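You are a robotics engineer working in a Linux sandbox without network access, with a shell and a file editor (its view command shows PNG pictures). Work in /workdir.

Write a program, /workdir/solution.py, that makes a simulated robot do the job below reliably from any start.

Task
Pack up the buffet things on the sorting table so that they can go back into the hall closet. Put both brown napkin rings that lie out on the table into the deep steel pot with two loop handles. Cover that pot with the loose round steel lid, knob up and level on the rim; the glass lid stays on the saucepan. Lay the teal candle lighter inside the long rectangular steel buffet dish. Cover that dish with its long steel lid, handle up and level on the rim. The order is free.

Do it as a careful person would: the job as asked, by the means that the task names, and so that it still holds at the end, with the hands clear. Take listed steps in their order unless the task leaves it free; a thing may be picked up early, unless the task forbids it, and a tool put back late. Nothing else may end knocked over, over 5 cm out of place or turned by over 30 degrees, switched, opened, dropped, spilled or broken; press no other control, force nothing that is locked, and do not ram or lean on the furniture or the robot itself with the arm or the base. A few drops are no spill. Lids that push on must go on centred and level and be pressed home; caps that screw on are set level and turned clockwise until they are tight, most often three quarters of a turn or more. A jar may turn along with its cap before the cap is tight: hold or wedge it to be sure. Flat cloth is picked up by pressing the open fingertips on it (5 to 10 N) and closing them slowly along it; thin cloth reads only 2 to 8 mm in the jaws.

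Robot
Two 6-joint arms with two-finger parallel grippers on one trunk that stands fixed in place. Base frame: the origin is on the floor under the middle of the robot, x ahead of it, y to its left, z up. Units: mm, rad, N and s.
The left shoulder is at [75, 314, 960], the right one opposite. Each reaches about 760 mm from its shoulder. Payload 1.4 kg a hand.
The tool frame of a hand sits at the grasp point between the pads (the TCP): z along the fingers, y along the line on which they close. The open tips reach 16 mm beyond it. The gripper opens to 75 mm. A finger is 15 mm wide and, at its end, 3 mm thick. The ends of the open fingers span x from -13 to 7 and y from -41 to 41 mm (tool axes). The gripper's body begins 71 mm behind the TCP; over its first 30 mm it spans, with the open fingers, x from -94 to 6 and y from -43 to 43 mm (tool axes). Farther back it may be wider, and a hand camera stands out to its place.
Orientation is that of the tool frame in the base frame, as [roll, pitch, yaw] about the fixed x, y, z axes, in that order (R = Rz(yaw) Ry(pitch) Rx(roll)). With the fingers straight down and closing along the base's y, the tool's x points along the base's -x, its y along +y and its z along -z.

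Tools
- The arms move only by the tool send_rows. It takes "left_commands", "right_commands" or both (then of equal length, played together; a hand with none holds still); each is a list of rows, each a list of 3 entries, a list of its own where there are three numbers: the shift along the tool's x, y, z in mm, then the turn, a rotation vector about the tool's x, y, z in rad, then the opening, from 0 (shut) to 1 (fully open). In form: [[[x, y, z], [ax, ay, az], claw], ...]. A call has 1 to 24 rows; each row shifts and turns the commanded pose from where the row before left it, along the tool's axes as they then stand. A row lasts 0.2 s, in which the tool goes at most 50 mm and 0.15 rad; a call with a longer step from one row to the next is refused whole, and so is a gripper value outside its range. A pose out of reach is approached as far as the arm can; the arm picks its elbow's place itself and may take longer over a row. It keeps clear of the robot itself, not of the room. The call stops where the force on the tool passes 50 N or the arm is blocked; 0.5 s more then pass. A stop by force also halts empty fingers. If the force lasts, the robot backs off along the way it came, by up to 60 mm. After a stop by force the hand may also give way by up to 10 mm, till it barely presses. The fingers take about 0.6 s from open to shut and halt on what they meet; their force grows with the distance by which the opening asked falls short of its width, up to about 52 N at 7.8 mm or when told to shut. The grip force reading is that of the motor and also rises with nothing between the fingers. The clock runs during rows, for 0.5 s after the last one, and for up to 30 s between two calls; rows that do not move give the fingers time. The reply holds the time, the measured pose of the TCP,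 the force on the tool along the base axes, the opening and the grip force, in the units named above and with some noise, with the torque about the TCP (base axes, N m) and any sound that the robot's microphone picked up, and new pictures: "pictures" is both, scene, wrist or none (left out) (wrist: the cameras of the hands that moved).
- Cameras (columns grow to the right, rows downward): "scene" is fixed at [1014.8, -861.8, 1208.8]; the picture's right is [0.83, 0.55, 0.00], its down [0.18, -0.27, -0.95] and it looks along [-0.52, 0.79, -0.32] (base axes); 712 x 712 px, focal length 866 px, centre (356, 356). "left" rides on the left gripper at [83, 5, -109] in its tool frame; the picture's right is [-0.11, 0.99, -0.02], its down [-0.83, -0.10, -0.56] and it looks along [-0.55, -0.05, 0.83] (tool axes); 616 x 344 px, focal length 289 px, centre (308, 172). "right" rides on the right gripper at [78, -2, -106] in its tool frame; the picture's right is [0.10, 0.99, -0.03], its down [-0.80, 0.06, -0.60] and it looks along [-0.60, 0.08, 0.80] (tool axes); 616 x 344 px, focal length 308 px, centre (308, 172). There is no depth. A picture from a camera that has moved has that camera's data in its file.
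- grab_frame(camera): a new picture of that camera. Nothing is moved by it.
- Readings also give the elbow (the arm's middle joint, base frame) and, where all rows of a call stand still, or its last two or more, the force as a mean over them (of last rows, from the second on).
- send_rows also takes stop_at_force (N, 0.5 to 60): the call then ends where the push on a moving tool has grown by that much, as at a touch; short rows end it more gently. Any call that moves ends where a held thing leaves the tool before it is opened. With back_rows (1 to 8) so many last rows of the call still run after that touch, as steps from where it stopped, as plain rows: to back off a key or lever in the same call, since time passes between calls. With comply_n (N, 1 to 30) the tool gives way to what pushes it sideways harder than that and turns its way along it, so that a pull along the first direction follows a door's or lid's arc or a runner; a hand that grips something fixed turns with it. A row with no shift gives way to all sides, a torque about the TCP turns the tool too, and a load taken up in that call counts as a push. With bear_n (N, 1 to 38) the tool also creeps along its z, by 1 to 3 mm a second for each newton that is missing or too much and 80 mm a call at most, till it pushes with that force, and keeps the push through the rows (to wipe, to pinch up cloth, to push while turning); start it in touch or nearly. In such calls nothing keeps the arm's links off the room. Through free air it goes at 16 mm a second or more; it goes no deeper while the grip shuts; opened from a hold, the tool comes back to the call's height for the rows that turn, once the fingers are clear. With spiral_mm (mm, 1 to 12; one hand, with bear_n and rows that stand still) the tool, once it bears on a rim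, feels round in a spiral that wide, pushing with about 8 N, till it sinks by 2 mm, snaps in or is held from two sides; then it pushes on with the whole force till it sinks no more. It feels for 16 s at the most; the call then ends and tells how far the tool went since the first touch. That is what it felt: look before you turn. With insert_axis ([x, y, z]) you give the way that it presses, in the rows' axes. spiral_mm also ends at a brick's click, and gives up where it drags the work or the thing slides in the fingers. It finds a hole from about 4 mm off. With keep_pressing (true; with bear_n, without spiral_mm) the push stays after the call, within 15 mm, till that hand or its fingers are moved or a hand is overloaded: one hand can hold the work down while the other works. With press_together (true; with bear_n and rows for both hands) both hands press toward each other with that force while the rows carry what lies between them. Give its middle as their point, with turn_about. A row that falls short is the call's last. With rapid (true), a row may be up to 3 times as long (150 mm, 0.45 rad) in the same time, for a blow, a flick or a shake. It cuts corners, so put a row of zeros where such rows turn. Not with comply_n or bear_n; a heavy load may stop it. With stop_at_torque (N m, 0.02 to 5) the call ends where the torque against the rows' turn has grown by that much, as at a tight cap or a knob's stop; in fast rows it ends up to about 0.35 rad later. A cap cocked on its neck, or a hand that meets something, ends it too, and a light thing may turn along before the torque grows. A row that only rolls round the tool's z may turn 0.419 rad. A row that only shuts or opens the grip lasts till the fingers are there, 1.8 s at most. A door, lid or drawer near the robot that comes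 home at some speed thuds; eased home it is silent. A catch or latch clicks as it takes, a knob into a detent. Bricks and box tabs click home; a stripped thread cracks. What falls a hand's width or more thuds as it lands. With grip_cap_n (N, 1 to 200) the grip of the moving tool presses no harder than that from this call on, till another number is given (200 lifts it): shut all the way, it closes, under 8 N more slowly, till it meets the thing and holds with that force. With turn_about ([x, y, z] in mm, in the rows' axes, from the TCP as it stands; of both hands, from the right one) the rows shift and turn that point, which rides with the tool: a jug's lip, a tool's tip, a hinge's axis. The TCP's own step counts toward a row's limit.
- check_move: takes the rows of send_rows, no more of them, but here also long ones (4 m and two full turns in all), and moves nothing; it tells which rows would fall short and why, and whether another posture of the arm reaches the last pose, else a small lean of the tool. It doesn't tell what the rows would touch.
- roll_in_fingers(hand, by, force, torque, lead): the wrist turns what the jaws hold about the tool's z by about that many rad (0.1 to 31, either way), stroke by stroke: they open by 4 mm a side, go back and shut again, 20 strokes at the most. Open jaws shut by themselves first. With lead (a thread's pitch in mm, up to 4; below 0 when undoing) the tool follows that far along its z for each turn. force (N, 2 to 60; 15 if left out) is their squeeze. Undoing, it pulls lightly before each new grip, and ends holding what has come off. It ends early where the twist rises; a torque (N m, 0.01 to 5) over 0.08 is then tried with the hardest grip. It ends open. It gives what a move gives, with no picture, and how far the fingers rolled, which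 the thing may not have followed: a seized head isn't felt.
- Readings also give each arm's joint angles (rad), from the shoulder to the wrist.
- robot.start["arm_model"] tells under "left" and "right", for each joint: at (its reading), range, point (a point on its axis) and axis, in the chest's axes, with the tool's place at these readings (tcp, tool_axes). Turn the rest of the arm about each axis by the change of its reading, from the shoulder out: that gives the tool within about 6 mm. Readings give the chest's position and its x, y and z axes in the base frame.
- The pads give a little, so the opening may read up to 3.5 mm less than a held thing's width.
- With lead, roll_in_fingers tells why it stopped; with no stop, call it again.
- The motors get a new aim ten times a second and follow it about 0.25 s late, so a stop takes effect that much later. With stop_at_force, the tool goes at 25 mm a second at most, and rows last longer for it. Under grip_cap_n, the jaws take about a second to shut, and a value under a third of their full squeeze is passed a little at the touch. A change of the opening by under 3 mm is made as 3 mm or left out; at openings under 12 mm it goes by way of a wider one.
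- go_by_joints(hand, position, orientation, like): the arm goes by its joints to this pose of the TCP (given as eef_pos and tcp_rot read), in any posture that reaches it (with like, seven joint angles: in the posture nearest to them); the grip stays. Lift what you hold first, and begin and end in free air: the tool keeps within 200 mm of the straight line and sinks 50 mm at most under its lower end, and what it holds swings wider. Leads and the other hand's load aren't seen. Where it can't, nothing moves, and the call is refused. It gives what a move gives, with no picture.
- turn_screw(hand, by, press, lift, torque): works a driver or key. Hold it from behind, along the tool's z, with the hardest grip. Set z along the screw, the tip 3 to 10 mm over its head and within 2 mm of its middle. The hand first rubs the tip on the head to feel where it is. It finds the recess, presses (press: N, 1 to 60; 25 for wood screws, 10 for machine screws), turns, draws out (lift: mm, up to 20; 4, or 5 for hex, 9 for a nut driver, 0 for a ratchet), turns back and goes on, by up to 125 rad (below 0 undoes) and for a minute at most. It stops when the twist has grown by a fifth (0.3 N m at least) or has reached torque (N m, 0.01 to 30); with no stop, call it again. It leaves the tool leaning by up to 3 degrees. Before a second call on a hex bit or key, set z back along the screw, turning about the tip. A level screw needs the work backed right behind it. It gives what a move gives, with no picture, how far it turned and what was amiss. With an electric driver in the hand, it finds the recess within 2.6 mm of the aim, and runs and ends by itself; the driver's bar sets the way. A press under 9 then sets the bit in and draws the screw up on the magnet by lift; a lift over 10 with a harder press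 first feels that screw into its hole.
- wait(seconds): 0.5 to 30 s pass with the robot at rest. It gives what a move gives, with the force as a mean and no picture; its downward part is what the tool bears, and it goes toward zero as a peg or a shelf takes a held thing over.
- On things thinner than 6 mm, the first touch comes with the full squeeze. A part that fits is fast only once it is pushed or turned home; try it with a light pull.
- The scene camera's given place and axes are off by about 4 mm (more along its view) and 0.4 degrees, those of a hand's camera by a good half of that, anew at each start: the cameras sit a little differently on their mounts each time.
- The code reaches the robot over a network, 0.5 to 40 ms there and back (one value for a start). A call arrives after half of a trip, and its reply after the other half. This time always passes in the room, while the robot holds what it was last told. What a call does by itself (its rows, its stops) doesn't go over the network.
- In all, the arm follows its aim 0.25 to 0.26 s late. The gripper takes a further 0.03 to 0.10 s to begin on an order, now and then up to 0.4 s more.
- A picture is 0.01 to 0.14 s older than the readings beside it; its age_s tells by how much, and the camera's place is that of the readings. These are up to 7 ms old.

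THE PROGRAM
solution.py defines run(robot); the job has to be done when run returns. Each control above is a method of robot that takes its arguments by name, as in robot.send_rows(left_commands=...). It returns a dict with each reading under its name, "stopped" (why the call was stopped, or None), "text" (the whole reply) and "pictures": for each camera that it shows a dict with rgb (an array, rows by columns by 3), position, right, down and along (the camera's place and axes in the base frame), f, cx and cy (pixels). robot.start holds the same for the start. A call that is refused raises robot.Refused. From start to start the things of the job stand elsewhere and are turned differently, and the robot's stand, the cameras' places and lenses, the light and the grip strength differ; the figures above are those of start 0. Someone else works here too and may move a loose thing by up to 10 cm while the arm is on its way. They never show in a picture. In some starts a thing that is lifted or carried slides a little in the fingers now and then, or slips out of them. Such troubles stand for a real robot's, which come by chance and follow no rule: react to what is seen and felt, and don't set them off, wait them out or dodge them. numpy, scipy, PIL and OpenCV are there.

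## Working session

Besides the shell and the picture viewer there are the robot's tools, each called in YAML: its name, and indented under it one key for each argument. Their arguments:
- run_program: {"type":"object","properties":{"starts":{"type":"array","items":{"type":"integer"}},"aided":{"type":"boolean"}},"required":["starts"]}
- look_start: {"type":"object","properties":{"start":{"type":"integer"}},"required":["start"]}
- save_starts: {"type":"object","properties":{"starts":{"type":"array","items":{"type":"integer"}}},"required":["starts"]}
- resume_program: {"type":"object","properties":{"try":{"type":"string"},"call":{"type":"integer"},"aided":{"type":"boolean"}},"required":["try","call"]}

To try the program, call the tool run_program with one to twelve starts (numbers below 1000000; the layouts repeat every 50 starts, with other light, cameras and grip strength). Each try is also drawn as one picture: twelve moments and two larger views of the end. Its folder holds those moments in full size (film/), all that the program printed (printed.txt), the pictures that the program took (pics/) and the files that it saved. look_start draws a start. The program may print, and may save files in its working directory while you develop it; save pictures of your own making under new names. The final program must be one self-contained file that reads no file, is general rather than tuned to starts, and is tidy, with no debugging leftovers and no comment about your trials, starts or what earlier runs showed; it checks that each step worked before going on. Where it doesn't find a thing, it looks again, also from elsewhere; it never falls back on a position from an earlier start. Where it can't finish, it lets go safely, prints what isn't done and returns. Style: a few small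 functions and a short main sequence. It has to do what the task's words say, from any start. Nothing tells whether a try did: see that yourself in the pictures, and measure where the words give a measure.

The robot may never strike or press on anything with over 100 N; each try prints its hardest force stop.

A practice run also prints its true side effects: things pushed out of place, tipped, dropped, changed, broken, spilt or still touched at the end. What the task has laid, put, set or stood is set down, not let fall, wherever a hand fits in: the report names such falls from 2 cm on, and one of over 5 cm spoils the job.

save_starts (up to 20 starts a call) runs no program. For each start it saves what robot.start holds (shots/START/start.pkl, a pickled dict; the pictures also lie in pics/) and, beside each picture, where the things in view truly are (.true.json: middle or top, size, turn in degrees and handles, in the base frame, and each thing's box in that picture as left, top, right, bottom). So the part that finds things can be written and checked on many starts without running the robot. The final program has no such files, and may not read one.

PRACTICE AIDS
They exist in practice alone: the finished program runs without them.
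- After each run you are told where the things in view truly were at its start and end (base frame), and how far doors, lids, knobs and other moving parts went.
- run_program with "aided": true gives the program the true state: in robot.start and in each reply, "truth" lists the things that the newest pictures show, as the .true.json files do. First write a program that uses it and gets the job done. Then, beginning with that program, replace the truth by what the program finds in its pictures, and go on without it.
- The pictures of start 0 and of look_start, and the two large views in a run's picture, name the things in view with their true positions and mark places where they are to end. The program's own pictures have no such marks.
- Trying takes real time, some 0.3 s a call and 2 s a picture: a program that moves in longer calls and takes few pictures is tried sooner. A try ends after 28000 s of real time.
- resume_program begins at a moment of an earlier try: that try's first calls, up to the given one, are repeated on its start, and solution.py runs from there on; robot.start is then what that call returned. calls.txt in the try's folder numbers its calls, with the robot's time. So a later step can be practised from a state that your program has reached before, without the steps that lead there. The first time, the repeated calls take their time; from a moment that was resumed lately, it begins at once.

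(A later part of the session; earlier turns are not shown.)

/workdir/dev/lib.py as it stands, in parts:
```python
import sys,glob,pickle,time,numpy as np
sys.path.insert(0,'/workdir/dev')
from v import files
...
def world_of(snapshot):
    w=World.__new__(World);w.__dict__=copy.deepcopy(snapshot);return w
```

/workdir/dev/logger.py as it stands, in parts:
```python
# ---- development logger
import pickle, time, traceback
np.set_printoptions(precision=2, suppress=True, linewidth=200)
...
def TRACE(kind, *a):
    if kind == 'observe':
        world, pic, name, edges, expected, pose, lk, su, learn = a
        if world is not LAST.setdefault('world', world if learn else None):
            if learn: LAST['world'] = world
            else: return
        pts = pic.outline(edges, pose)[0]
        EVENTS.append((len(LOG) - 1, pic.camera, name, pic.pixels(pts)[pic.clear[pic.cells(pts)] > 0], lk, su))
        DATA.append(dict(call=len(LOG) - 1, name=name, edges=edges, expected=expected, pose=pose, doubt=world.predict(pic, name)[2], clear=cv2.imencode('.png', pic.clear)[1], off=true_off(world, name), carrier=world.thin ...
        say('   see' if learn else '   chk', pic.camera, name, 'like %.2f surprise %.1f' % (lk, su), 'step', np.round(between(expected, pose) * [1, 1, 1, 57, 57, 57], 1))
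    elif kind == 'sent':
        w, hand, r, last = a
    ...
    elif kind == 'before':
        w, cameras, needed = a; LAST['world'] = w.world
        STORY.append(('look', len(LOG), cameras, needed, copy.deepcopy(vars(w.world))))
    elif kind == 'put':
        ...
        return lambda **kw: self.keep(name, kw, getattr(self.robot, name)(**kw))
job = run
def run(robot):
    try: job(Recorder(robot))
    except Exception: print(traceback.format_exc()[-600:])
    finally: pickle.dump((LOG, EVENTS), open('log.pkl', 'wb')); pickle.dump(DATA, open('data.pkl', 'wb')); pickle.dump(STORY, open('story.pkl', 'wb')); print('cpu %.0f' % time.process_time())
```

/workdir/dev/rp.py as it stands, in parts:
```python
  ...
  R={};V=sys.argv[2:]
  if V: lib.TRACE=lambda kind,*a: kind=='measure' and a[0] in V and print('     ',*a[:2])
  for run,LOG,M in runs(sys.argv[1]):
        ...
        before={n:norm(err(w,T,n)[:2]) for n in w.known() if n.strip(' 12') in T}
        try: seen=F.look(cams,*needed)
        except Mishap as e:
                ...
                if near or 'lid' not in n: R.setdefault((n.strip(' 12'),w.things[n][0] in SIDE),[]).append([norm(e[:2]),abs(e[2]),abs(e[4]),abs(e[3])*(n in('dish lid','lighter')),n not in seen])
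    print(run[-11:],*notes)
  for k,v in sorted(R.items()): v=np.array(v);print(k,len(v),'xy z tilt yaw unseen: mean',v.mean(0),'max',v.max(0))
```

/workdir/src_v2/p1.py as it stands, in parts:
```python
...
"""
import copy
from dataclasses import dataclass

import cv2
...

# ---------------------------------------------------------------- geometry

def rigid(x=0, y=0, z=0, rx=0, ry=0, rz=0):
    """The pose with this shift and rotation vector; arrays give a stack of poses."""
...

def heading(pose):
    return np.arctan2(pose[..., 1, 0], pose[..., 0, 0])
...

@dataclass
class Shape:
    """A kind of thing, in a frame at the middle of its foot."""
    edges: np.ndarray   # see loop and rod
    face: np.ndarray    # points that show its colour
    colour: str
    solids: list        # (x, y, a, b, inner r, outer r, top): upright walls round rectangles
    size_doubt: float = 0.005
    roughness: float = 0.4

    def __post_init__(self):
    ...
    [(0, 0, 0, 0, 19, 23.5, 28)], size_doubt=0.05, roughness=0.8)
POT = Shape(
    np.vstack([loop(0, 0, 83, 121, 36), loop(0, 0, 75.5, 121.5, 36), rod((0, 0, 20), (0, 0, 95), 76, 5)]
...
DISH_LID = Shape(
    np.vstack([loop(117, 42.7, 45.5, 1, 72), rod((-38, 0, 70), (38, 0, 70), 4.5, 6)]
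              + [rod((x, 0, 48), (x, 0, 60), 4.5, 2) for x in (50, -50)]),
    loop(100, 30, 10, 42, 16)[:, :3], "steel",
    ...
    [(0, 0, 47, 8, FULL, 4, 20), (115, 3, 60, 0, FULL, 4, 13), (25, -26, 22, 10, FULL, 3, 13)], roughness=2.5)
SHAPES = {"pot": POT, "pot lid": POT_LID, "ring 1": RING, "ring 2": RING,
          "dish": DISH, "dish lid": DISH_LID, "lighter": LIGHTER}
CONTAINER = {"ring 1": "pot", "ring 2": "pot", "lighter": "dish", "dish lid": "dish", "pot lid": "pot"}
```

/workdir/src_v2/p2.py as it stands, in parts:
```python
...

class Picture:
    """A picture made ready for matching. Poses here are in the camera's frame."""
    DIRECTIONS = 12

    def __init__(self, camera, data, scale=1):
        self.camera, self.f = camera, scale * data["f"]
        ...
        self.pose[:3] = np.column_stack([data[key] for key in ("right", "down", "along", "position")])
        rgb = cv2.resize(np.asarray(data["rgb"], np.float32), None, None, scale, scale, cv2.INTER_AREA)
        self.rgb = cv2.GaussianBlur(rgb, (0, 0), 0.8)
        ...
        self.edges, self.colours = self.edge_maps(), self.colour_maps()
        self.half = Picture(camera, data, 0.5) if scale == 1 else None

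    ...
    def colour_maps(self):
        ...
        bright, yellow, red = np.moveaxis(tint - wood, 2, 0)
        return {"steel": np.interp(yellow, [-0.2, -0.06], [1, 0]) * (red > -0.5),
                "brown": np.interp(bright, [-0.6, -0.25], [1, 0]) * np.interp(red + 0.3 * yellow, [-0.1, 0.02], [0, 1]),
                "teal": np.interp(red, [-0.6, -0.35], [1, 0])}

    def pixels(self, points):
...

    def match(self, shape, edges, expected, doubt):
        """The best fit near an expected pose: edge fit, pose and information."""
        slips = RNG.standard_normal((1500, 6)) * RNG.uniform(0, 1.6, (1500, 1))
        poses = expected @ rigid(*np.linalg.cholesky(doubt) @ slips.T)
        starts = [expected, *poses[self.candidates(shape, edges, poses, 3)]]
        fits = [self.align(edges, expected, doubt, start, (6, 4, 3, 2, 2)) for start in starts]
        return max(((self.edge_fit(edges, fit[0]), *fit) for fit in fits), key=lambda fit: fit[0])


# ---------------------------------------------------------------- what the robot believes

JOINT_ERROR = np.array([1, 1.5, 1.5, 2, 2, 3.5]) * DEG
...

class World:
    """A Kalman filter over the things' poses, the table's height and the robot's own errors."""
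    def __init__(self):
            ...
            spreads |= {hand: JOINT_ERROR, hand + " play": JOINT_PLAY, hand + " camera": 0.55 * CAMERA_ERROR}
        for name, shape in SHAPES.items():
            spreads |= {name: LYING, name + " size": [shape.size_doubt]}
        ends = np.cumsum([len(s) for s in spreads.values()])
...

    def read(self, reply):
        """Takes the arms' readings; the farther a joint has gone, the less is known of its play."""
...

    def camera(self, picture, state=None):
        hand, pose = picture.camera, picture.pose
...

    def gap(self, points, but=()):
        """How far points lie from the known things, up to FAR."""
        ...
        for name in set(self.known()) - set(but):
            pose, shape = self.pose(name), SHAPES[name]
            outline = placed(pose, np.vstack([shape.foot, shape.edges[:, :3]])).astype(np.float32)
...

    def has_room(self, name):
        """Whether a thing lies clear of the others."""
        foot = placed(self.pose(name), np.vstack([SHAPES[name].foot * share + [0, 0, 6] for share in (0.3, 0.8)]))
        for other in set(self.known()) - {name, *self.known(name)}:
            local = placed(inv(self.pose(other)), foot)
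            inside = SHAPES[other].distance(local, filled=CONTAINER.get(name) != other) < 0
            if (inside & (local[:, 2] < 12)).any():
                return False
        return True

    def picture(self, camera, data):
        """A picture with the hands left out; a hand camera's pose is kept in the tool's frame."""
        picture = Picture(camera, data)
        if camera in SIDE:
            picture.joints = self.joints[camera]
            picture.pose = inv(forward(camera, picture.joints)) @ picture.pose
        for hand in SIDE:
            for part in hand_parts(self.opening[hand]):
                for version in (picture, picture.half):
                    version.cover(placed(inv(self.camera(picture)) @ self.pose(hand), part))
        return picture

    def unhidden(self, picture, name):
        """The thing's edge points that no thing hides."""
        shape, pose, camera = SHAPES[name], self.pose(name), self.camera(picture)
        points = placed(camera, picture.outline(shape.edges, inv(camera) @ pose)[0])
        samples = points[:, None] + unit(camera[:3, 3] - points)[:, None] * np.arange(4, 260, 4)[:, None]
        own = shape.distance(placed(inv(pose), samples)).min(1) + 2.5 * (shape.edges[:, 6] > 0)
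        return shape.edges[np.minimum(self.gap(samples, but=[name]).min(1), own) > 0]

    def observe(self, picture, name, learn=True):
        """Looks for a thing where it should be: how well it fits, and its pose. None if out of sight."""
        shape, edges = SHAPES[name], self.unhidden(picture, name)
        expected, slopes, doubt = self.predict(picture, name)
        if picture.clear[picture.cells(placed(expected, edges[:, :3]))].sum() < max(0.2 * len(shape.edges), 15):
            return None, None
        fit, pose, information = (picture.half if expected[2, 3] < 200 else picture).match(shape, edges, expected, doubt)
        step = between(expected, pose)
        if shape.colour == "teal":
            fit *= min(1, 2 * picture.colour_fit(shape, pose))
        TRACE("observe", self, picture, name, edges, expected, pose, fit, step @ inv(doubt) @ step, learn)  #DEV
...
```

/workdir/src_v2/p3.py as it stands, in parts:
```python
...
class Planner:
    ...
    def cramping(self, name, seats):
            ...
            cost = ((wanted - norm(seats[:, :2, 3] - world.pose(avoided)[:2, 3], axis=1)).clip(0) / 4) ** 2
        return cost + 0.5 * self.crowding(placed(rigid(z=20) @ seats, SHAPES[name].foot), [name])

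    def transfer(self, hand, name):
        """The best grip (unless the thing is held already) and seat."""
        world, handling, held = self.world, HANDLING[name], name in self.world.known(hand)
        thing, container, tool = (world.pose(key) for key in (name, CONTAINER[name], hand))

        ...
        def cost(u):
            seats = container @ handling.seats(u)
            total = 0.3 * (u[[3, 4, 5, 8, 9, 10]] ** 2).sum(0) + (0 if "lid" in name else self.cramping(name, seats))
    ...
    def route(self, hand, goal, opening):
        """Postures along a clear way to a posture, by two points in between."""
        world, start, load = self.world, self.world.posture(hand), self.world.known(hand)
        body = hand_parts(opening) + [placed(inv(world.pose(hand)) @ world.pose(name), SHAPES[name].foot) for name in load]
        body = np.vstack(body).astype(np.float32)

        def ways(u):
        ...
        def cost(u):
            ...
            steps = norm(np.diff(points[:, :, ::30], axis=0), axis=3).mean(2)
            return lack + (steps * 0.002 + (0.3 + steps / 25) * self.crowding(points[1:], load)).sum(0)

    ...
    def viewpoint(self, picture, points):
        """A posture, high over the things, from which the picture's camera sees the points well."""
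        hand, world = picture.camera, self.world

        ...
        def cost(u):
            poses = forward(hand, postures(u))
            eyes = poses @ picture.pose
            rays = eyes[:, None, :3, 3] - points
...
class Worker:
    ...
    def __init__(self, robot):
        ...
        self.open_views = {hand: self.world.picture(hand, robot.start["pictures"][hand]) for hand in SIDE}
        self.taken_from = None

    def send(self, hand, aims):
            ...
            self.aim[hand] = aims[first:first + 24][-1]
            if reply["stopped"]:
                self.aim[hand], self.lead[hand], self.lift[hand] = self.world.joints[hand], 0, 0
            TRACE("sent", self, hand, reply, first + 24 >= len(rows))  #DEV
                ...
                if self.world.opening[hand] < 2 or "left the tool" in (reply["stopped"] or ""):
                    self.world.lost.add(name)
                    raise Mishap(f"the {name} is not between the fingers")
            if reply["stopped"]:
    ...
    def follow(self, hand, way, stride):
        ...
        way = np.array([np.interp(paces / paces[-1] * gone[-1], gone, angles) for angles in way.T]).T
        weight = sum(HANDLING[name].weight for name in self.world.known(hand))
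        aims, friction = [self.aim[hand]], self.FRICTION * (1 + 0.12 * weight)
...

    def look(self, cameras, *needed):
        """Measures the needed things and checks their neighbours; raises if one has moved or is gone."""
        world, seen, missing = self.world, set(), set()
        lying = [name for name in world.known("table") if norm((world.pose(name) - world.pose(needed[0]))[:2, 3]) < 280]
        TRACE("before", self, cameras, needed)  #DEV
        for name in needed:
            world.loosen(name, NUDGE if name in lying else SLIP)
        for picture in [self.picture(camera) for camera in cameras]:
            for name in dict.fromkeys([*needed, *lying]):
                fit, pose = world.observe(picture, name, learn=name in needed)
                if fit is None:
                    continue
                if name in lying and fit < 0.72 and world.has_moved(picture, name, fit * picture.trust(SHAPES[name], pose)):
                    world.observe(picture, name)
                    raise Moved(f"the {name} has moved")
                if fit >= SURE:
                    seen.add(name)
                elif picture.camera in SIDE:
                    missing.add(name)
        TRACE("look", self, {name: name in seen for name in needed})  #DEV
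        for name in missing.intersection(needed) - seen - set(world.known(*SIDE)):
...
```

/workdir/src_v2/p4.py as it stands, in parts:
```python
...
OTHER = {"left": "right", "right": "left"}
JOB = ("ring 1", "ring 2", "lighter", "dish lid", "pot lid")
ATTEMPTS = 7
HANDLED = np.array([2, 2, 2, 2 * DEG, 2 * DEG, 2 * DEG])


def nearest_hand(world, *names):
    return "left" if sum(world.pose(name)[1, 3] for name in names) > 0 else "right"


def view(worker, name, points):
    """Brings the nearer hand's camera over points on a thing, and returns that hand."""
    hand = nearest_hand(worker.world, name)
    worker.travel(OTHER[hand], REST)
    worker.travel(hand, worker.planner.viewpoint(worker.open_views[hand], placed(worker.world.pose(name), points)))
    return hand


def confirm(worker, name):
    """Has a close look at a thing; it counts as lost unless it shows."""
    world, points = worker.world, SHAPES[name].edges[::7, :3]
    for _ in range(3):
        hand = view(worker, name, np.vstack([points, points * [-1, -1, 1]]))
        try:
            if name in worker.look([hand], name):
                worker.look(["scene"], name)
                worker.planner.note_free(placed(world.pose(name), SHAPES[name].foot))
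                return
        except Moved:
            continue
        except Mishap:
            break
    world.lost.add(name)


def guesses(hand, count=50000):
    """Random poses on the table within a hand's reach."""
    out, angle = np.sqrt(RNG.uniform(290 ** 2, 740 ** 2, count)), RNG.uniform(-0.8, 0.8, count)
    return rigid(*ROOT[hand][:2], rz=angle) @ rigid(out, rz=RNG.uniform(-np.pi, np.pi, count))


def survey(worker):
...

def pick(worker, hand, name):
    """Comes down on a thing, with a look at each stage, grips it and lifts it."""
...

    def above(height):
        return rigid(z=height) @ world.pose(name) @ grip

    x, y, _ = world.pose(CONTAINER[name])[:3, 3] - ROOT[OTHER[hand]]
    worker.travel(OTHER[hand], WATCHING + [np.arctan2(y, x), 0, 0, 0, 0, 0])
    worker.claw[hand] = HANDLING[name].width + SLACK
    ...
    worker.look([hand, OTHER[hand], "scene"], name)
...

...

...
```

```bash
cd /workdir && cat > /tmp/e1.py <<'E'
import sys; sys.path.insert(0,'/workdir/dev')
from ed import *
# ---- p1
sub(p1,'''@dataclass
class Shape:''','''@dataclass(eq=False)
class Shape:''')
sub(p1,'''POT = Shape(''','''ON_ITS_SIDE = rigid(z=23, rx=90 * DEG) @ rigid(z=-14)
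ROLLED_RING = Shape(
    np.hstack([placed(ON_ITS_SIDE, RING.edges[:, :3]), turned(ON_ITS_SIDE, RING.edges[:, 3:6]), RING.edges[:, 6:]]),
    placed(ON_ITS_SIDE, RING.face), "brown",
    [(0, 0, 21, 12, FULL, 2, 32), (0, 0, 11, 12, FULL, 2, 42)], size_doubt=0.05, roughness=1.5)
POT = Shape(''')
sub(p1,'''rod((-38, 0, 70), (38, 0, 70), 4.5, 6)]
              + [rod((x, 0, 48), (x, 0, 60), 4.5, 2) for x in (50, -50)]),''','''rod((-38, 0, 70), (38, 0, 70), 4.5, 9)]
              + [rod((x, 0, 48), (x, 0, 60), 4.5, 3) for x in (50, -50)]),''')
cut(p1,'SHAPES = {','CONTAINER =','''SHAPES = {"pot": [POT], "pot lid": [POT_LID], "ring 1": [RING, ROLLED_RING], "ring 2": [RING, ROLLED_RING],
          "dish": [DISH], "dish lid": [DISH_LID], "lighter": [LIGHTER]}
''')
# ---- p2
sub(p2,'''class Picture:
    """A picture made''','''@dataclass
class Eye:
    """Where a picture was taken from; the pose of a hand's camera is in the tool's frame."""
    camera: str
    pose: np.ndarray
    joints: np.ndarray


class Picture:
    """A picture made''')
cut(p2,'    def __init__(self, camera, data, scale=1):','        rgb = cv2.resize','''    def __init__(self, eye, data, scale=1):
        self.eye, self.f, self.centre = eye, scale * data["f"], scale * np.array([data["cx"], data["cy"]])
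''')
sub(p2,'Picture(camera, data, 0.5)','Picture(eye, data, 0.5)')
sub(p2,'''        return {"steel": np.interp(yellow, [-0.2, -0.06], [1, 0]) * (red > -0.5),
                "brown": np.interp(bright, [-0.6, -0.25], [1, 0]) * np.interp(red + 0.3 * yellow, [-0.1, 0.02], [0, 1]),
                "teal": np.interp(red, [-0.6, -0.35], [1, 0])}
''','''        brown = ramp(bright, -0.25, -0.6) * ramp(red + 0.3 * yellow, -0.1, 0.02)
        return {"steel": ramp(yellow, -0.06, -0.2) * (red > -0.5), "teal": ramp(red, -0.35, -0.6),
                "brown": np.maximum(brown, 0.7 * ramp(bright, -1.3, -1.7))}
''')
sub(p1,'''def heading(pose):''','''def ramp(values, start, end):
    return ((values - start) / (end - start)).clip(0, 1)


def heading(pose):''')
cut(p2,'    def match(self','\n\n# ------','''    def match(self, shape, edges, expected, doubt):
        """The best fit near an expected pose, sought widely and then narrowly: edge fit, pose and information."""
        best = 0, expected, np.zeros((6, 6))
        for width, reaches in ((1.6, (6, 4, 3, 2, 2)), (0.8, (4, 3, 2, 2))):
            slips = RNG.standard_normal((1500, 6)) * RNG.uniform(0, width, (1500, 1))
            poses = best[1] @ rigid(*np.linalg.cholesky(inv(inv(doubt) + best[2] / 3000)) @ slips.T)
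            for start in [best[1], *poses[self.candidates(shape, edges, poses, 3)]]:
                pose, information = self.align(edges, expected, doubt, start, reaches)
                best = max(best, (self.edge_fit(edges, pose), pose, information), key=lambda fit: fit[0])
        return best
''')
cut(p2,'NUDGE = ','class World:','''ASKEW = np.array([20, 20, 15, 6 * DEG, 6 * DEG, 8 * DEG])
NUDGE = np.array([1.5, 1.5, 0, 0, 0, 0.5 * DEG])
SLIP = np.array([0.5, 0.5, 0.5, 0.5 * DEG, 0.5 * DEG, 0.3 * DEG])
FAINT, SURE, PLAIN = 0.36, 0.45, 0.56     # grades of how well a thing shows
FAR = 40


@dataclass
class Find:
    """A thing that a picture seems to show."""
    score: float
    name: str
    shape: Shape
    eye: Eye
    seeming: np.ndarray     # its pose in the camera's frame
    spread: np.ndarray


''')
sub(p2,'''        for name, shape in SHAPES.items():
            spreads |=''','''        self.shapes = {name: shapes[0] for name, shapes in SHAPES.items()}
        for name, shape in self.shapes.items():
            spreads |=''')
sub(p2,'''    def read(self, reply):''','''    def twin(self):
        """A copy to try an assumption on."""
        twin = copy.copy(self)
        vars(twin).update({key: value.copy() for key, value in vars(self).items()})
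        return twin

    def read(self, reply):''')
cut(p2,'    def camera(self','    def gap(self','''    def camera(self, eye, state=None):
        hand, pose = eye.camera, eye.pose
        if hand in SIDE:
            pose = forward(hand, eye.joints + self.posture(hand, state) - self.joints[hand]) @ pose
        return pose @ rigid(*(self.state if state is None else state).T[self.slot[eye.camera + " camera"]])

    def predict(self, eye, name):
        """Where the thing's nominal shape should seem to be, the slopes of that, and its covariance."""
        states = self.state + 1e-4 * np.eye(len(self.state) + 1, len(self.state))
        poses = inv(self.camera(eye, states)) @ self.pose(name, states)
        poses[:, :3, 3] /= 1 + states[:, self.slot[name + " size"]]
        slopes, noise = between(poses[-1], poses[:-1]).T / 1e-4, self.shapes[name].roughness * MATCH_ERROR
        return poses[-1], slopes, slopes @ self.doubt @ slopes.T + np.diag(noise ** 2)

''')
sub(p2,'pose, shape = self.pose(name), SHAPES[name]','pose, shape = self.pose(name), self.shapes[name]')
cut(p2,'    def has_room(self',None,'''    def has_room(self, name):
        """Whether a thing lies clear of the others."""
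        core = np.vstack([self.shapes[name].foot * share + [0, 0, 6] for share in (0.3, 0.8)])
        for other in set(self.known()) - {name, *self.known(name)}:
            local = placed(inv(self.pose(other)) @ self.pose(name), core)
            inside = self.shapes[other].distance(local, filled=CONTAINER.get(name) != other) < 0
            if (inside & (abs(local[:, 2]) < 20)).any():
                return False
        return True

    def picture(self, camera, data):
        """A picture with the hands left out."""
        pose = np.eye(4)
        pose[:3] = np.column_stack([data[key] for key in ("right", "down", "along", "position")])
        if camera in SIDE:
            pose = inv(forward(camera, self.joints[camera])) @ pose
        picture = Picture(Eye(camera, pose, self.joints.get(camera)), data)
        for hand in SIDE:
            for part in hand_parts(self.opening[hand]):
                for version in (picture, picture.half):
                    version.cover(placed(inv(self.camera(picture.eye)) @ self.pose(hand), part))
        return picture

    def unhidden(self, picture, name):
        """The thing's edge points that no thing hides."""
        shape, pose, camera = self.shapes[name], self.pose(name), self.camera(picture.eye)
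        points = placed(camera, picture.outline(shape.edges, inv(camera) @ pose)[0])
        samples = points[:, None] + unit(camera[:3, 3] - points)[:, None] * np.arange(4, 260, 4)[:, None]
        own = shape.distance(placed(inv(pose), samples)).min(1) + 2.5 * (shape.edges[:, 6] > 0)
        return shape.edges[np.minimum(self.gap(samples, but=[name]).min(1), own) > 0]

    def observe(self, picture, name, learn=True):
        """Looks for a thing where it should be: how well it shows, and its pose. None if out of sight.

        A match counts for less the wider it was sought and the farther it lies from what was expected.
        """
        shape, edges = self.shapes[name], self.unhidden(picture, name)
        expected, slopes, doubt = self.predict(picture.eye, name)
        if picture.clear[picture.cells(placed(expected, edges[:, :3]))].sum() < max(0.2 * len(shape.edges), 15):
            return None, None
        version = picture.half if expected[2, 3] < 200 else picture
        fit, pose, information = version.match(shape, edges, expected, doubt)
        step, width = between(expected, pose), np.diag(self.doubt)[self.slot[name]][0] / LYING[0] ** 2
        if shape.colour == "teal":
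            fit *= min(1, 2 * picture.colour_fit(shape, pose))
        TRACE("observe", self, picture, name, edges, expected, pose, fit, step @ inv(doubt) @ step, learn)  #DEV
        fit -= 0.1 * min(1, width) + 0.01 * max(0, step @ inv(doubt) @ step - 8)
        if learn and fit >= SURE:
            gain = self.doubt @ slopes.T @ inv(doubt)
            self.state += gain @ step
            self.doubt -= gain @ (doubt - inv(inv(doubt) + information)) @ gain.T
        return fit, pose

    def measure(self, pictures, name):
        """Learns a thing's pose in the way that suits all pictures best; tells how well each camera shows it."""
        trials = []
        for looseness, first in itertools.product((1, 6), range(len(pictures))):
            twin = self.twin()
            twin.loosen(name, looseness * (NUDGE if name in self.known("table") else SLIP))
            fits = {p.eye.camera: twin.observe(p, name)[0] for p in pictures[first:] + pictures[:first]}
            fits = {camera: fit for camera, fit in fits.items() if fit is not None}
            trials.append((sum(max(fit, SURE) for fit in fits.values()) - 0.01 * looseness, fits, twin))
            if min(fits.values(), default=1) > 0.62:
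                break
        _, fits, twin = max(trials, key=lambda trial: trial[0])
        TRACE("measure", name, {c: round(float(f), 2) for c, f in fits.items()}, twin, [round(float(t[0]), 2) for t in trials])  #DEV
        self.state, self.doubt = twin.state, twin.doubt
        return fits

    def found_pose(self, find):
        """Where a find puts its thing: flat on the table, unless it may lie askew."""
        camera = self.camera(find.eye)
        ray = turned(camera, find.seeming[:3, 3])
        place = camera[:3, 3] + ray * (self.pose("table") - camera)[2, 3] / ray[2]
        return camera @ find.seeming if find.spread is ASKEW else rigid(*place, rz=heading(camera @ find.seeming))

    def accept(self, find):
        """Puts a thing where a find shows it, and tells whether there is room for it."""
        self.shapes[find.name] = find.shape
        self.put(find.name, "table", self.found_pose(find), find.spread)
        return self.has_room(find.name)

    def discover(self, picture, name, shape, guesses, spread=LYING, count=4):
        """The best finds of a thing among guessed poses on the table."""
        pixels = picture.pixels(placed(inv(self.camera(picture.eye)) @ self.pose("table"), guesses[:, :3, 3]))
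        guesses = guesses[((pixels > 0) & (pixels < picture.size)).all(1)]
        states = RNG.multivariate_normal(self.state, self.doubt, 200, method="eigh")
        views = inv(self.camera(picture.eye, states)) @ self.pose("table", states)
        seeming = views[np.arange(len(guesses)) % 200] @ guesses
        coarse = picture.half if shape.colour == "steel" else picture
        twin, finds, spins = self.twin(), [], rigid(rz=np.arange(0, 180 if shape is POT else 1, 6) * DEG)
        for i in coarse.candidates(shape, shape.edges[::2], seeming, count) if len(guesses) else []:
            find = Find(1, name, shape, picture.eye, seeming[i], spread)
            for _ in range(2):
                twin.accept(find)
                fit, pose = twin.observe(picture, name, learn=False)
                if fit is None or fit < 0.22:
                    break
                find.score = fit * picture.trust(shape, pose)
                find.seeming = pose @ spins[picture.edge_fit(shape.edges, pose @ spins, 0, 0.3).argmax()]
            else:
                finds += [find] if find.score > FAINT and twin.accept(find) else []
        return finds

    def has_moved(self, picture, name):
        """If a thing on the table shows better somewhere near than in its place, it is put there."""
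        shape, old = self.shapes[name], self.pose(name)
        fit, pose = self.observe(picture, name, learn=False)
        if fit is None or fit > 0.72:
            return False
        x, y, turn = RNG.uniform(-1, 1, (3, 8000)) * [[112], [112], [0.38]]
        guesses = rigid(old[0, 3] + x, old[1, 3] + y, rz=heading(old) + turn)
        best = max(self.discover(picture, name, shape, guesses, count=3), key=lambda find: find.score, default=None)
        if not best or best.score < max(0.42, fit * picture.trust(shape, pose)):
            return False
        old, new = (placed(pose, shape.edges[:, :3]) for pose in (old, self.found_pose(best)))
        TRACE("better", picture.eye.camera, name, round(fit, 2), round(best.score, 2), norm(old[:, None] - new, axis=2).min(1).max())  #DEV
        return norm(old[:, None] - new, axis=2).min(1).max() > 20 and self.accept(best)
''')
sub(p1,'import copy\n','import copy\nimport itertools\n')
# ---- p3
cut(p3,'    def look(self',None,'''    def look(self, cameras, *needed):
        """Measures things and checks their neighbours; raises if one has moved or is gone.

        Tells whether a hand's camera saw the last of the things.
        """
        TRACE("before", self, cameras, needed)  #DEV
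        world, pictures = self.world, [self.picture(camera) for camera in cameras]
        near = [name for name in world.known("table") if norm((world.pose(name) - world.pose(needed[0]))[:2, 3]) < 280]
        for picture, name in itertools.product(pictures, near):
            if world.has_moved(picture, name):
                world.measure(pictures, name)
                raise Moved(f"the {name} has moved")
        for name in needed:
            fits = world.measure(pictures, name)
            seen = {camera for camera, fit in fits.items() if fit >= SURE}
            TRACE("look", self, {name: bool(seen)})  #DEV
            if not seen and fits.keys() & SIDE and name not in world.known(*SIDE):
                raise Mishap(f"the {name} is not where it was")
        return bool(seen & SIDE.keys())
''')
E
python /tmp/e1.py
python - <<'E'
import sys; sys.path.insert(0,'/workdir/dev')
from ed import *
f='/workdir/dev/lib.py'
sub(f,"w.__dict__=copy.deepcopy(snapshot);return w","w.__dict__=copy.deepcopy(snapshot);w.shapes={n:s[w.__dict__.get('shapes',{}).get(n,0)] for n,s in SHAPES.items()};return w")
f='/workdir/dev/rp.py'
sub(f,"if V: lib.TRACE=lambda kind,*a: kind=='measure' and a[0] in V and print('     ',*a[:2])","""SEEN={}
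  def TR(kind,*a):
    if kind=='measure' and a[0] in V: print('     ',*a[:2],a[3])
    if kind=='look': SEEN.update(a[1])
  lib.TRACE=TR""")
sub(f,"try: seen=F.look(cams,*needed)","try: F.look(cams,*needed);seen={n for n in needed if SEEN[n]}")
sub(f,"print(run[-11:],*notes)","print(run[-11:],'cpu %.0f'%time.process_time(),*notes)")
E
cd dev; export OMP_NUM_THREADS=1; (python rp.py '009_start5[49]' > /tmp/a.txt 2>&1 & python rp.py '00[89]_start[56][12]' > /tmp/b.txt 2>&1; wait); cat /tmp/a.txt /tmp/b.txt
```

```text
009_start54 cpu 64
009_start59 cpu 142 43:the ring 2 has moved(8>3) 73:the ring 2 has moved(104>3)
('dish lid', False) 4 xy z tilt yaw unseen: mean [2.3  0.71 0.41 0.31 0.  ] max [4.38 0.98 0.71 0.69 0.  ]
('dish lid', True) 2 xy z tilt yaw unseen: mean [1.51 0.17 0.57 0.01 0.  ] max [2.02 0.32 0.65 0.01 0.  ]
('lighter', False) 4 xy z tilt yaw unseen: mean [3.24 0.85 0.07 0.5  0.5 ] max [4.63 1.42 0.12 0.67 1.  ]
('lighter', True) 4 xy z tilt yaw unseen: mean [2.54 5.01 3.26 0.73 0.  ] max [ 4.35 11.77  8.54  1.26  0.  ]
('pot lid', False) 19 xy z tilt yaw unseen: mean [2.29 0.65 0.7  0.   0.  ] max [7.44 1.96 1.34 0.   0.  ]
('pot lid', True) 11 xy z tilt yaw unseen: mean [0.73 1.12 0.53 0.   0.  ] max [1.76 3.09 1.12 0.   0.  ]
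('ring', False) 8 xy z tilt yaw unseen: mean [3.71 1.39 0.54 0.   0.5 ] max [5.48 2.47 1.13 0.   1.  ]
('ring', True) 7 xy z tilt yaw unseen: mean [1.95 2.16 1.2  0.   0.29] max [3.23 4.   4.49 0.   1.  ]
Traceback (most recent call last):
  File "/workdir/dev/rp.py", line 30, in <module>
    for s in pickle.load(open(run+'/story.pkl','rb')):
                         ~~~~^^^^^^^^^^^^^^^^^^^^^^^
FileNotFoundError: [Errno 2] No such file or directory: '/workdir/runs/008_start52/story.pkl'
```

```bash
cd /workdir && cat > /tmp/e2.py <<'E'
import sys; sys.path.insert(0,'/workdir/dev')
from ed import *
cut(p2,'    def has_moved(self',None,'''    def has_moved(self, picture, name):
        """If a thing on the table shows better somewhere near than in its place, it is put there."""
        shape, old = self.shapes[name], self.pose(name)
        fit, pose = self.observe(picture, name, learn=False)
        if fit is None or fit > 0.72:
            return False
        here = Find(fit * picture.trust(shape, pose), name, shape, picture.eye, pose, LYING)
        x, y, turn = RNG.uniform(-1, 1, (3, 8000)) * [[112], [112], [0.38]]
        guesses = rigid(old[0, 3] + x, old[1, 3] + y, rz=heading(old) + turn)
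        best = max([here, *self.discover(picture, name, shape, guesses, count=3)], key=lambda find: find.score)
        old, new = (placed(pose, shape.edges[:, :3])
                    for pose in (self.found_pose(here) if fit >= SURE else old, self.found_pose(best)))
        apart = norm(old[:, None] - new, axis=2).min(1).max() > 15
        best is here or TRACE("better", picture.eye.camera, name, round(here.score, 2), round(best.score, 2), apart)  #DEV
        return best is not here and best.score > 0.42 and apart and self.accept(best)
''')
# ---- p3
cut(p3,'@dataclass\nclass Handling','SLACK = ','''@dataclass
class Handling:
    """How a thing is put away. Grips and seats turn choices from -1 to 1 into poses."""
    width: float        # between the pads
    weight: float       # in N, roughly
    level: float        # the height in its container at which it comes to rest
    grips: callable     # the tool on the thing
    seats: callable     # the thing on that level


HANDLING = {
    RING: Handling(
        6, 0, 3,
        lambda u: (rigid(rz=np.pi * u[0]) @ rigid(6 * u[2], 21 * np.sign(u[1]), 18)
                   @ leaning(6 * u[3], 20 + 22 * u[4]) @ rigid(2, 0, -8)),
        lambda u: (rigid(48 * u[1], 48 * u[2], 9 * np.hypot(u[3], u[4]) + 6 * u[5].clip(0), rz=np.pi * u[0])
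                   @ rigid(rx=0.38 * u[3], ry=0.38 * u[4]))),
    ROLLED_RING: Handling(
        28, 0, 3,
        lambda u: rigid(z=23, rz=np.pi * (u[0] > 0)) @ leaning(20 * u[3], 15 + 27 * u[4]) @ rigid(2, 0, -12),
        lambda u: (rigid(48 * u[1], 48 * u[2], 23 + 5 * abs(u[3]) + 6 * u[5].clip(0), rz=np.pi * u[0])
                   @ rigid(rx=0.38 * u[3], ry=0.8 * u[4]) @ rigid(z=-23))),
    LIGHTER: Handling(
        22, 0.5, 3,
        lambda u: (rigid(np.where(u[1] < 0.5, -24, 72) + 6 * u[2], 3 * (u[1] >= 0.5), 10, rz=np.pi * (u[0] > 0))
                   @ leaning(20 * u[3], 15 + 27 * u[4]) @ rigid(0, 0, -9)),
        lambda u: rigid(np.where(u[0] > 0, 63, -63) + 12 * u[2], 35 * u[1], rz=np.pi * (u[0] > 0) + 0.2 * u[3])),
    DISH_LID: Handling(
        10, 3.8, 65,
        lambda u: rigid(4 * u[2], 0, 70, rz=np.pi * (u[0] > 0)) @ leaning(20 * u[3], 15 + 27 * u[4]) @ rigid(6, 0, -2),
        lambda u: rigid(rz=np.pi * (u[0] > 0))),
    POT_LID: Handling(
        33, 2, 122,
        lambda u: rigid(z=45, rz=np.pi * u[0]) @ leaning(4 * u[3], 20 + 22 * u[4]) @ rigid(5, 0, -3),
        lambda u: rigid(rz=np.pi * u[0])),
}
''')
sub(p3,'SHAPES[name].foot), [name])','world.shapes[name].foot), [name])')
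sub(p3,'''        world, handling, held = self.world, HANDLING[name], name in self.world.known(hand)
''','''        world, handling, held = self.world, HANDLING[self.world.shapes[name]], name in self.world.known(hand)
''')
sub(p3,'seats = container @ handling.seats(u)','seats = container @ rigid(z=handling.level) @ handling.seats(u)')
sub(p3,'''        body = hand_parts(opening) + [placed(inv(world.pose(hand)) @ world.pose(name), SHAPES[name].foot) for name in load]
        body = np.vstack(body).astype(np.float32)
''','''        held = [placed(inv(world.pose(hand)) @ world.pose(name), world.shapes[name].foot) for name in load]
        body = np.vstack(hand_parts(opening) + held).astype(np.float32)
        table_edge = min(forward(hand, end)[0, 3] for end in (start, goal)) if load else -np.inf
''')
sub(p3,'"""Postures along a clear way to a posture, by two points in between."""','"""Postures along a clear way to a posture, by two points in between; a load stays over the table."""')
sub(p3,'''            return lack + (steps * 0.002 + (0.3''','''            lack += (((table_edge - points[:, :, 0, 0]).clip(0) / 15) ** 2).mean(0)
            return lack + (steps * 0.002 + (0.3''')
sub(p3,'hand, world = picture.camera, self.world','hand, world = picture.eye.camera, self.world')
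sub(p3,'eyes = poses @ picture.pose','eyes = poses @ picture.eye.pose')
sub(p3,'''        self.taken_from = None
''','''        self.taken_from, self.left_at = None, {}
''')
sub(p3,'''            if reply["stopped"]:
                self.aim[hand], self.lead''','''            if reply["stopped"] or "out of reach" in reply["text"]:
                self.aim[hand], self.lead''')
sub(p3,'''                    self.world.lost.add(name)
''','''                    self.left_at[name] = self.world.pose(name)
                    self.world.lost.add(name)
''')
sub(p3,'HANDLING[name].weight','HANDLING[self.world.shapes[name]].weight')
# ---- p4
cut(p4,'JOB = ','def pick(','''JOB = ("ring 1", "ring 2", "lighter", "dish lid", "pot lid")
ATTEMPTS = 8
HANDLED = np.array([2, 2, 2, 2 * DEG, 2 * DEG, 2 * DEG])


def view(worker, points):
    """Brings the nearer hand's camera over these points, and returns that hand."""
    hand = "left" if points[:, 1].mean() > 0 else "right"
    worker.travel(OTHER[hand], REST)
    worker.travel(hand, worker.planner.viewpoint(worker.open_views[hand], points))
    return hand


def confirm(worker, name):
    """Has a close look at a thing; it counts as lost unless it shows."""
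    world, points = worker.world, worker.world.shapes[name].edges[::7, :3]
    for _ in range(3):
        hand = view(worker, placed(world.pose(name), np.vstack([points, points * [-1, -1, 1]])))
        try:
            if worker.look([hand, "scene"], name):
                worker.planner.note_free(placed(world.pose(name), world.shapes[name].foot))
                return
        except Moved:
            continue
        except Mishap:
            break
    world.lost.add(name)


def within_reach(hand, count=50000):
    """Random poses flat on the table within a hand's reach."""
    out, angle = np.sqrt(RNG.uniform(290 ** 2, 740 ** 2, count)), RNG.uniform(-0.8, 0.8, count)
    return rigid(*ROOT[hand][:2], rz=angle) @ rigid(out, rz=RNG.uniform(-np.pi, np.pi, count))


def fallen_from(pose, count=50000):
    """Random poses in which a thing may have come to lie on or against others."""
    x, y, rx, ry, turn = RNG.standard_normal((5, count)) * RNG.uniform(0, 1, count) * [[50], [50], [0.3], [0.3], [0.3]]
    height = RNG.uniform(0, 1, count) * pose[2, 3]
    return rigid(pose[0, 3] + x, pose[1, 3] + y, height, rx, ry) @ rigid(rz=heading(pose) + turn)


def sightings(worker):
    """Finds of the lost things, picture by picture: where they left a hand, from afar, then along the table."""
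    world = worker.world

    def scan(picture, hands):
        return [find for hand in hands for name in sorted(world.lost)
                for shape in SHAPES[name][:1 + (name in worker.left_at or worker.surveys > 1)]
                for find in world.discover(picture, name, shape, within_reach(hand))]

    for name in sorted(world.lost & set(worker.left_at)):
        pose = inv(world.pose("table")) @ worker.left_at[name]
        under = world.pose("table") @ rigid(*pose[:2, 3], rz=heading(pose))
        hand = view(worker, placed(under, 1.3 * world.shapes[name].edges[::5, :3]))
        picture = worker.picture(hand)
        yield scan(picture, [hand])
        if name in world.lost and "ring" not in name:
            yield world.discover(picture, name, SHAPES[name][0], fallen_from(pose), ASKEW, 8)
    yield scan(worker.picture("scene"), SIDE)
    for y in np.array([100, 280, 460, -100, -280, -460]) + RNG.uniform(-50, 50):
        hand = view(worker, placed(world.pose("table"), grid([400, 560, 720], [y - 130, y, y + 130], 0)))
        yield scan(worker.picture(hand), [hand])


def follow_up(worker, finds, least, tried):
    """Has a close look at the finds that score at least this much, the best first."""
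    world = worker.world
    for find in sorted(finds, key=lambda find: -find.score - 0.1 * (find.shape.colour == "steel")):
        places = tried.setdefault(find.name, [])
        if find.name in world.lost and find.score >= least and len(places) < 4:
            room, place = world.accept(find), world.pose(find.name)[:3, 3]
            if room and all(norm(place - other) > 25 for other in places):
                TRACE("find", find.name, find.eye.camera, round(find.score, 2), place, find.spread is ASKEW, find.shape is ROLLED_RING)  #DEV
                places.append(place)
                confirm(worker, find.name)
            else:
                world.lost.add(find.name)


def survey(worker):
    """Looks for the lost things; plain finds are followed up at once, faint ones last."""
    finds, tried = [], {}
    worker.surveys += 1
    for new in sightings(worker):
        finds += new
        follow_up(worker, new, PLAIN, tried)
        if not worker.world.lost:
            return
    follow_up(worker, finds, FAINT, tried)
    for hand in SIDE if worker.world.lost else ():
        worker.world.loosen(hand, 0.3 * JOINT_ERROR)


def locate(worker, name):
    """Makes sure where a thing and its container are."""
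    world, container = worker.world, CONTAINER[name]
    if not world.lost & {name, container}:
        if norm((world.pose(name) - world.pose(container))[:2, 3]) > 90:
            confirm(worker, container)
        confirm(worker, name)
    if world.lost & {name, container}:
        survey(worker)
    for missing in world.lost & {name, container}:
        raise Mishap(f"the {missing} can't be found")


def is_in_place(world, name, tilt):
    """Whether a thing lies inside its container, or a lid centred on the rim within this tilt."""
    container = world.shapes[CONTAINER[name]]
    pose, rim = inv(world.pose(CONTAINER[name])) @ world.pose(name), container.edges[0, 2]
    TRACE("placed", name, np.round(pose[:3, 3], 1), "tilt %.1f yaw %.1f" % (np.arccos(min(1, pose[2, 2])) / DEG, heading(pose) / DEG))  #DEV
    if "lid" not in name:
        points = placed(pose, world.shapes[name].edges[:, :3])
        return points[:, 2].max() < rim - 10 and container.distance(points, filled=True).max() < 0
    askew = name == "dish lid" and abs(pose[1, 0]) > 2 * DEG
    return norm(pose[:2, 3]) < 4.5 and abs(pose[2, 3] - rim) < 6 and pose[2, 2] > np.cos(tilt) and not askew


''')
sub(p3,'self.taken_from, self.left_at = None, {}','self.taken_from, self.left_at, self.surveys = None, {}, 0')
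sub(p4,'HANDLING[name].width','HANDLING[world.shapes[name]].width')
sub(p4,'''    worker.relax(hand)
''','''    worker.relax(hand)
    worker.left_at[name] = rigid(z=15) @ pose
''')
sub(p4,'''
    def above(height):
        return rigid(z=height) @ world.pose(container) @ seat @ inv(world.pose(name)) @ world.pose(hand)

    _, seat = worker.planner.transfer(hand, name)
    depth = SHAPES[container].edges[0, 2] - seat[2, 3]
''','''    level = HANDLING[world.shapes[name]].level

    def above(height):
        return rigid(z=level + height) @ world.pose(container) @ seat @ inv(world.pose(name)) @ world.pose(hand)

    _, seat = worker.planner.transfer(hand, name)
    depth = world.shapes[container].edges[0, 2] - level - seat[2, 3]
''')
sub(p4,'rigid(*seat[:3, 3].clip(None, [99, 99, 3 if depth > 9 else 999]), rz=heading(seat))','rigid(*seat[:2, 3], level, rz=heading(seat))')
sub(p4,'''                if name not in world.known(container):
                    locate(worker, container)
''','')
sub(p4,'tilt=(1.5 if placings < 3 else 4)','tilt=(2.8 if placings < 3 else 4)')
sub(p4,'pick(worker, nearest_hand(world, name, container), name)','pick(worker, "left" if (world.pose(name) + world.pose(container))[1, 3] > 0 else "right", name)')
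cut(p4,'def run(robot):',None,'''def get_ready(worker):
    """Lifts the hands and finds the things."""
    try:
        for hand in SIDE:
            worker.follow(hand, [inverse(hand, rigid(-30, 0, 120) @ worker.world.pose(hand))[0], REST], 36)
        while worker.world.lost and worker.surveys < 3:
            survey(worker)
    except (Mishap, worker.robot.Refused) as trouble:
        print(f"Looking round: {trouble}")


def run(robot):
    worker = Worker(robot)
    get_ready(worker)
    undone = [name for name in JOB if not put_away(worker, name)]
    undone += [name for name in JOB[-2:] if name not in undone and not put_away(worker, name)]
    clear_hands(worker)
    print("Not done: " + ", ".join(undone) if undone else "All packed.")
''')
# ---- logger
cut(L,"    if kind == 'observe':","    elif kind == 'sent':",'''    if kind == 'observe':
        world, pic, name, edges, expected, pose, lk, su, learn = a
        if not learn and world is not LAST.get('world'): return
        pts = pic.outline(edges, pose)[0]
        e = (pic.call, pic.eye.camera, name, pic.pixels(pts)[pic.clear[pic.cells(pts)] > 0], lk, su)
        if learn: world.__dict__.setdefault('ev', []).append(e)
        elif name not in LAST['needed']: EVENTS.append(e); say('   chk', pic.eye.camera, name, 'like %.2f surprise %.1f' % (lk, su))
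    elif kind == 'measure':
        EVENTS.extend(a[2].__dict__.get('ev', [])); say('   measure', a[0], a[1], a[3], [round(float(e[5]), 1) for e in a[2].__dict__.get('ev', [])])
''')
sub(L,"LAST['world'] = w.world\n","LAST['world'] = w.world; LAST['needed'] = needed\n")
sub(L,"copy.deepcopy(vars(w.world))","dict(vars(w.world.twin()), shapes={n: SHAPES[n].index(s) for n, s in w.world.shapes.items()})")
sub(L,"job = run\n","""_picture = World.picture
def picture(self, camera, data):
    p = _picture(self, camera, data); p.call = len(LOG) - 1
    return p
World.picture = picture
job = run
""")
sub(L,"print('cpu %.0f' % time.process_time())","print('cpu %.0f mem %d' % (time.process_time(), resource.getrusage(0).ru_maxrss / 1000))")
sub(L,"import pickle, time, traceback","import pickle, resource, time, traceback")
sub(L,"pickle.dump(DATA, open('data.pkl', 'wb')); ","")
E
python /tmp/e2.py && sh dev/build.sh && cat > dev/t7.py <<'E'
from lib import *
import resource
for run,LOG,M in runs('009_start61'):
    S=[s for s in pickle.load(open(run+'/story.pkl','rb')) if s[0]=='look' and s[1]<72][-1]
    w=world_of(S[4]);w.lost={n for n in w.known('left')};name=list(w.lost)[0];print(name)
    for k in range(S[1],110):
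        if LOG[k][0]=='send_rows': w.read(LOG[k][2])
        elif k>72:
            cam,d=frame(LOG,M,k)
            if cam=='right': continue
            P=w.picture(cam,d)
            for sh in SHAPES[name]:
                t=time.process_time();F=w.discover(P,name,sh,within_reach('left'))
                print(k,cam,sh is RING,'%.1fs'%(time.process_time()-t),[(round(float(f.score),2),w.found_pose(f)[:2,3].round(),round(heading(w.found_pose(f))/DEG)%180) for f in F])
print(resource.getrusage(0).ru_maxrss)
E
cd dev; python t7.py
```

```text
ring 1
77 left True 0.3s []
77 left False 0.3s [(0.48, array([454., 173.]), 131), (0.48, array([454., 173.]), 132), (0.47, array([454., 173.]), 133), (0.47, array([454., 173.]), 131)]
78 scene True 0.3s []
78 scene False 0.3s [(0.55, array([453., 174.]), 130), (0.56, array([452., 174.]), 130), (0.57, array([452., 174.]), 130)]
79 scene True 0.3s []
79 scene False 0.3s [(0.58, array([452., 174.]), 130)]
80 scene True 0.3s []
80 scene False 0.3s [(0.58, array([452., 174.]), 130), (0.58, array([452., 174.]), 129)]
82 left True 0.1s []
82 left False 0.1s []
85 left True 0.3s []
85 left False 0.3s []
87 left True 0.3s []
87 left False 0.3s []
89 left True 0.3s []
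89 left False 0.3s []
91 left True 0.3s []
91 left False 0.3s []
103 left True 0.3s []
103 left False 0.3s []
104 scene True 0.3s []
104 scene False 0.3s [(0.52, array([453., 175.]), 131)]
105 scene True 0.3s []
105 scene False 0.3s [(0.52, array([453., 175.]), 131)]
106 scene True 0.3s []
106 scene False 0.3s [(0.43, array([453., 175.]), 134), (0.52, array([453., 175.]), 131), (0.41, array([453., 175.]), 130)]
109 left True 0.1s []
109 left False 0.1s []
350676
```

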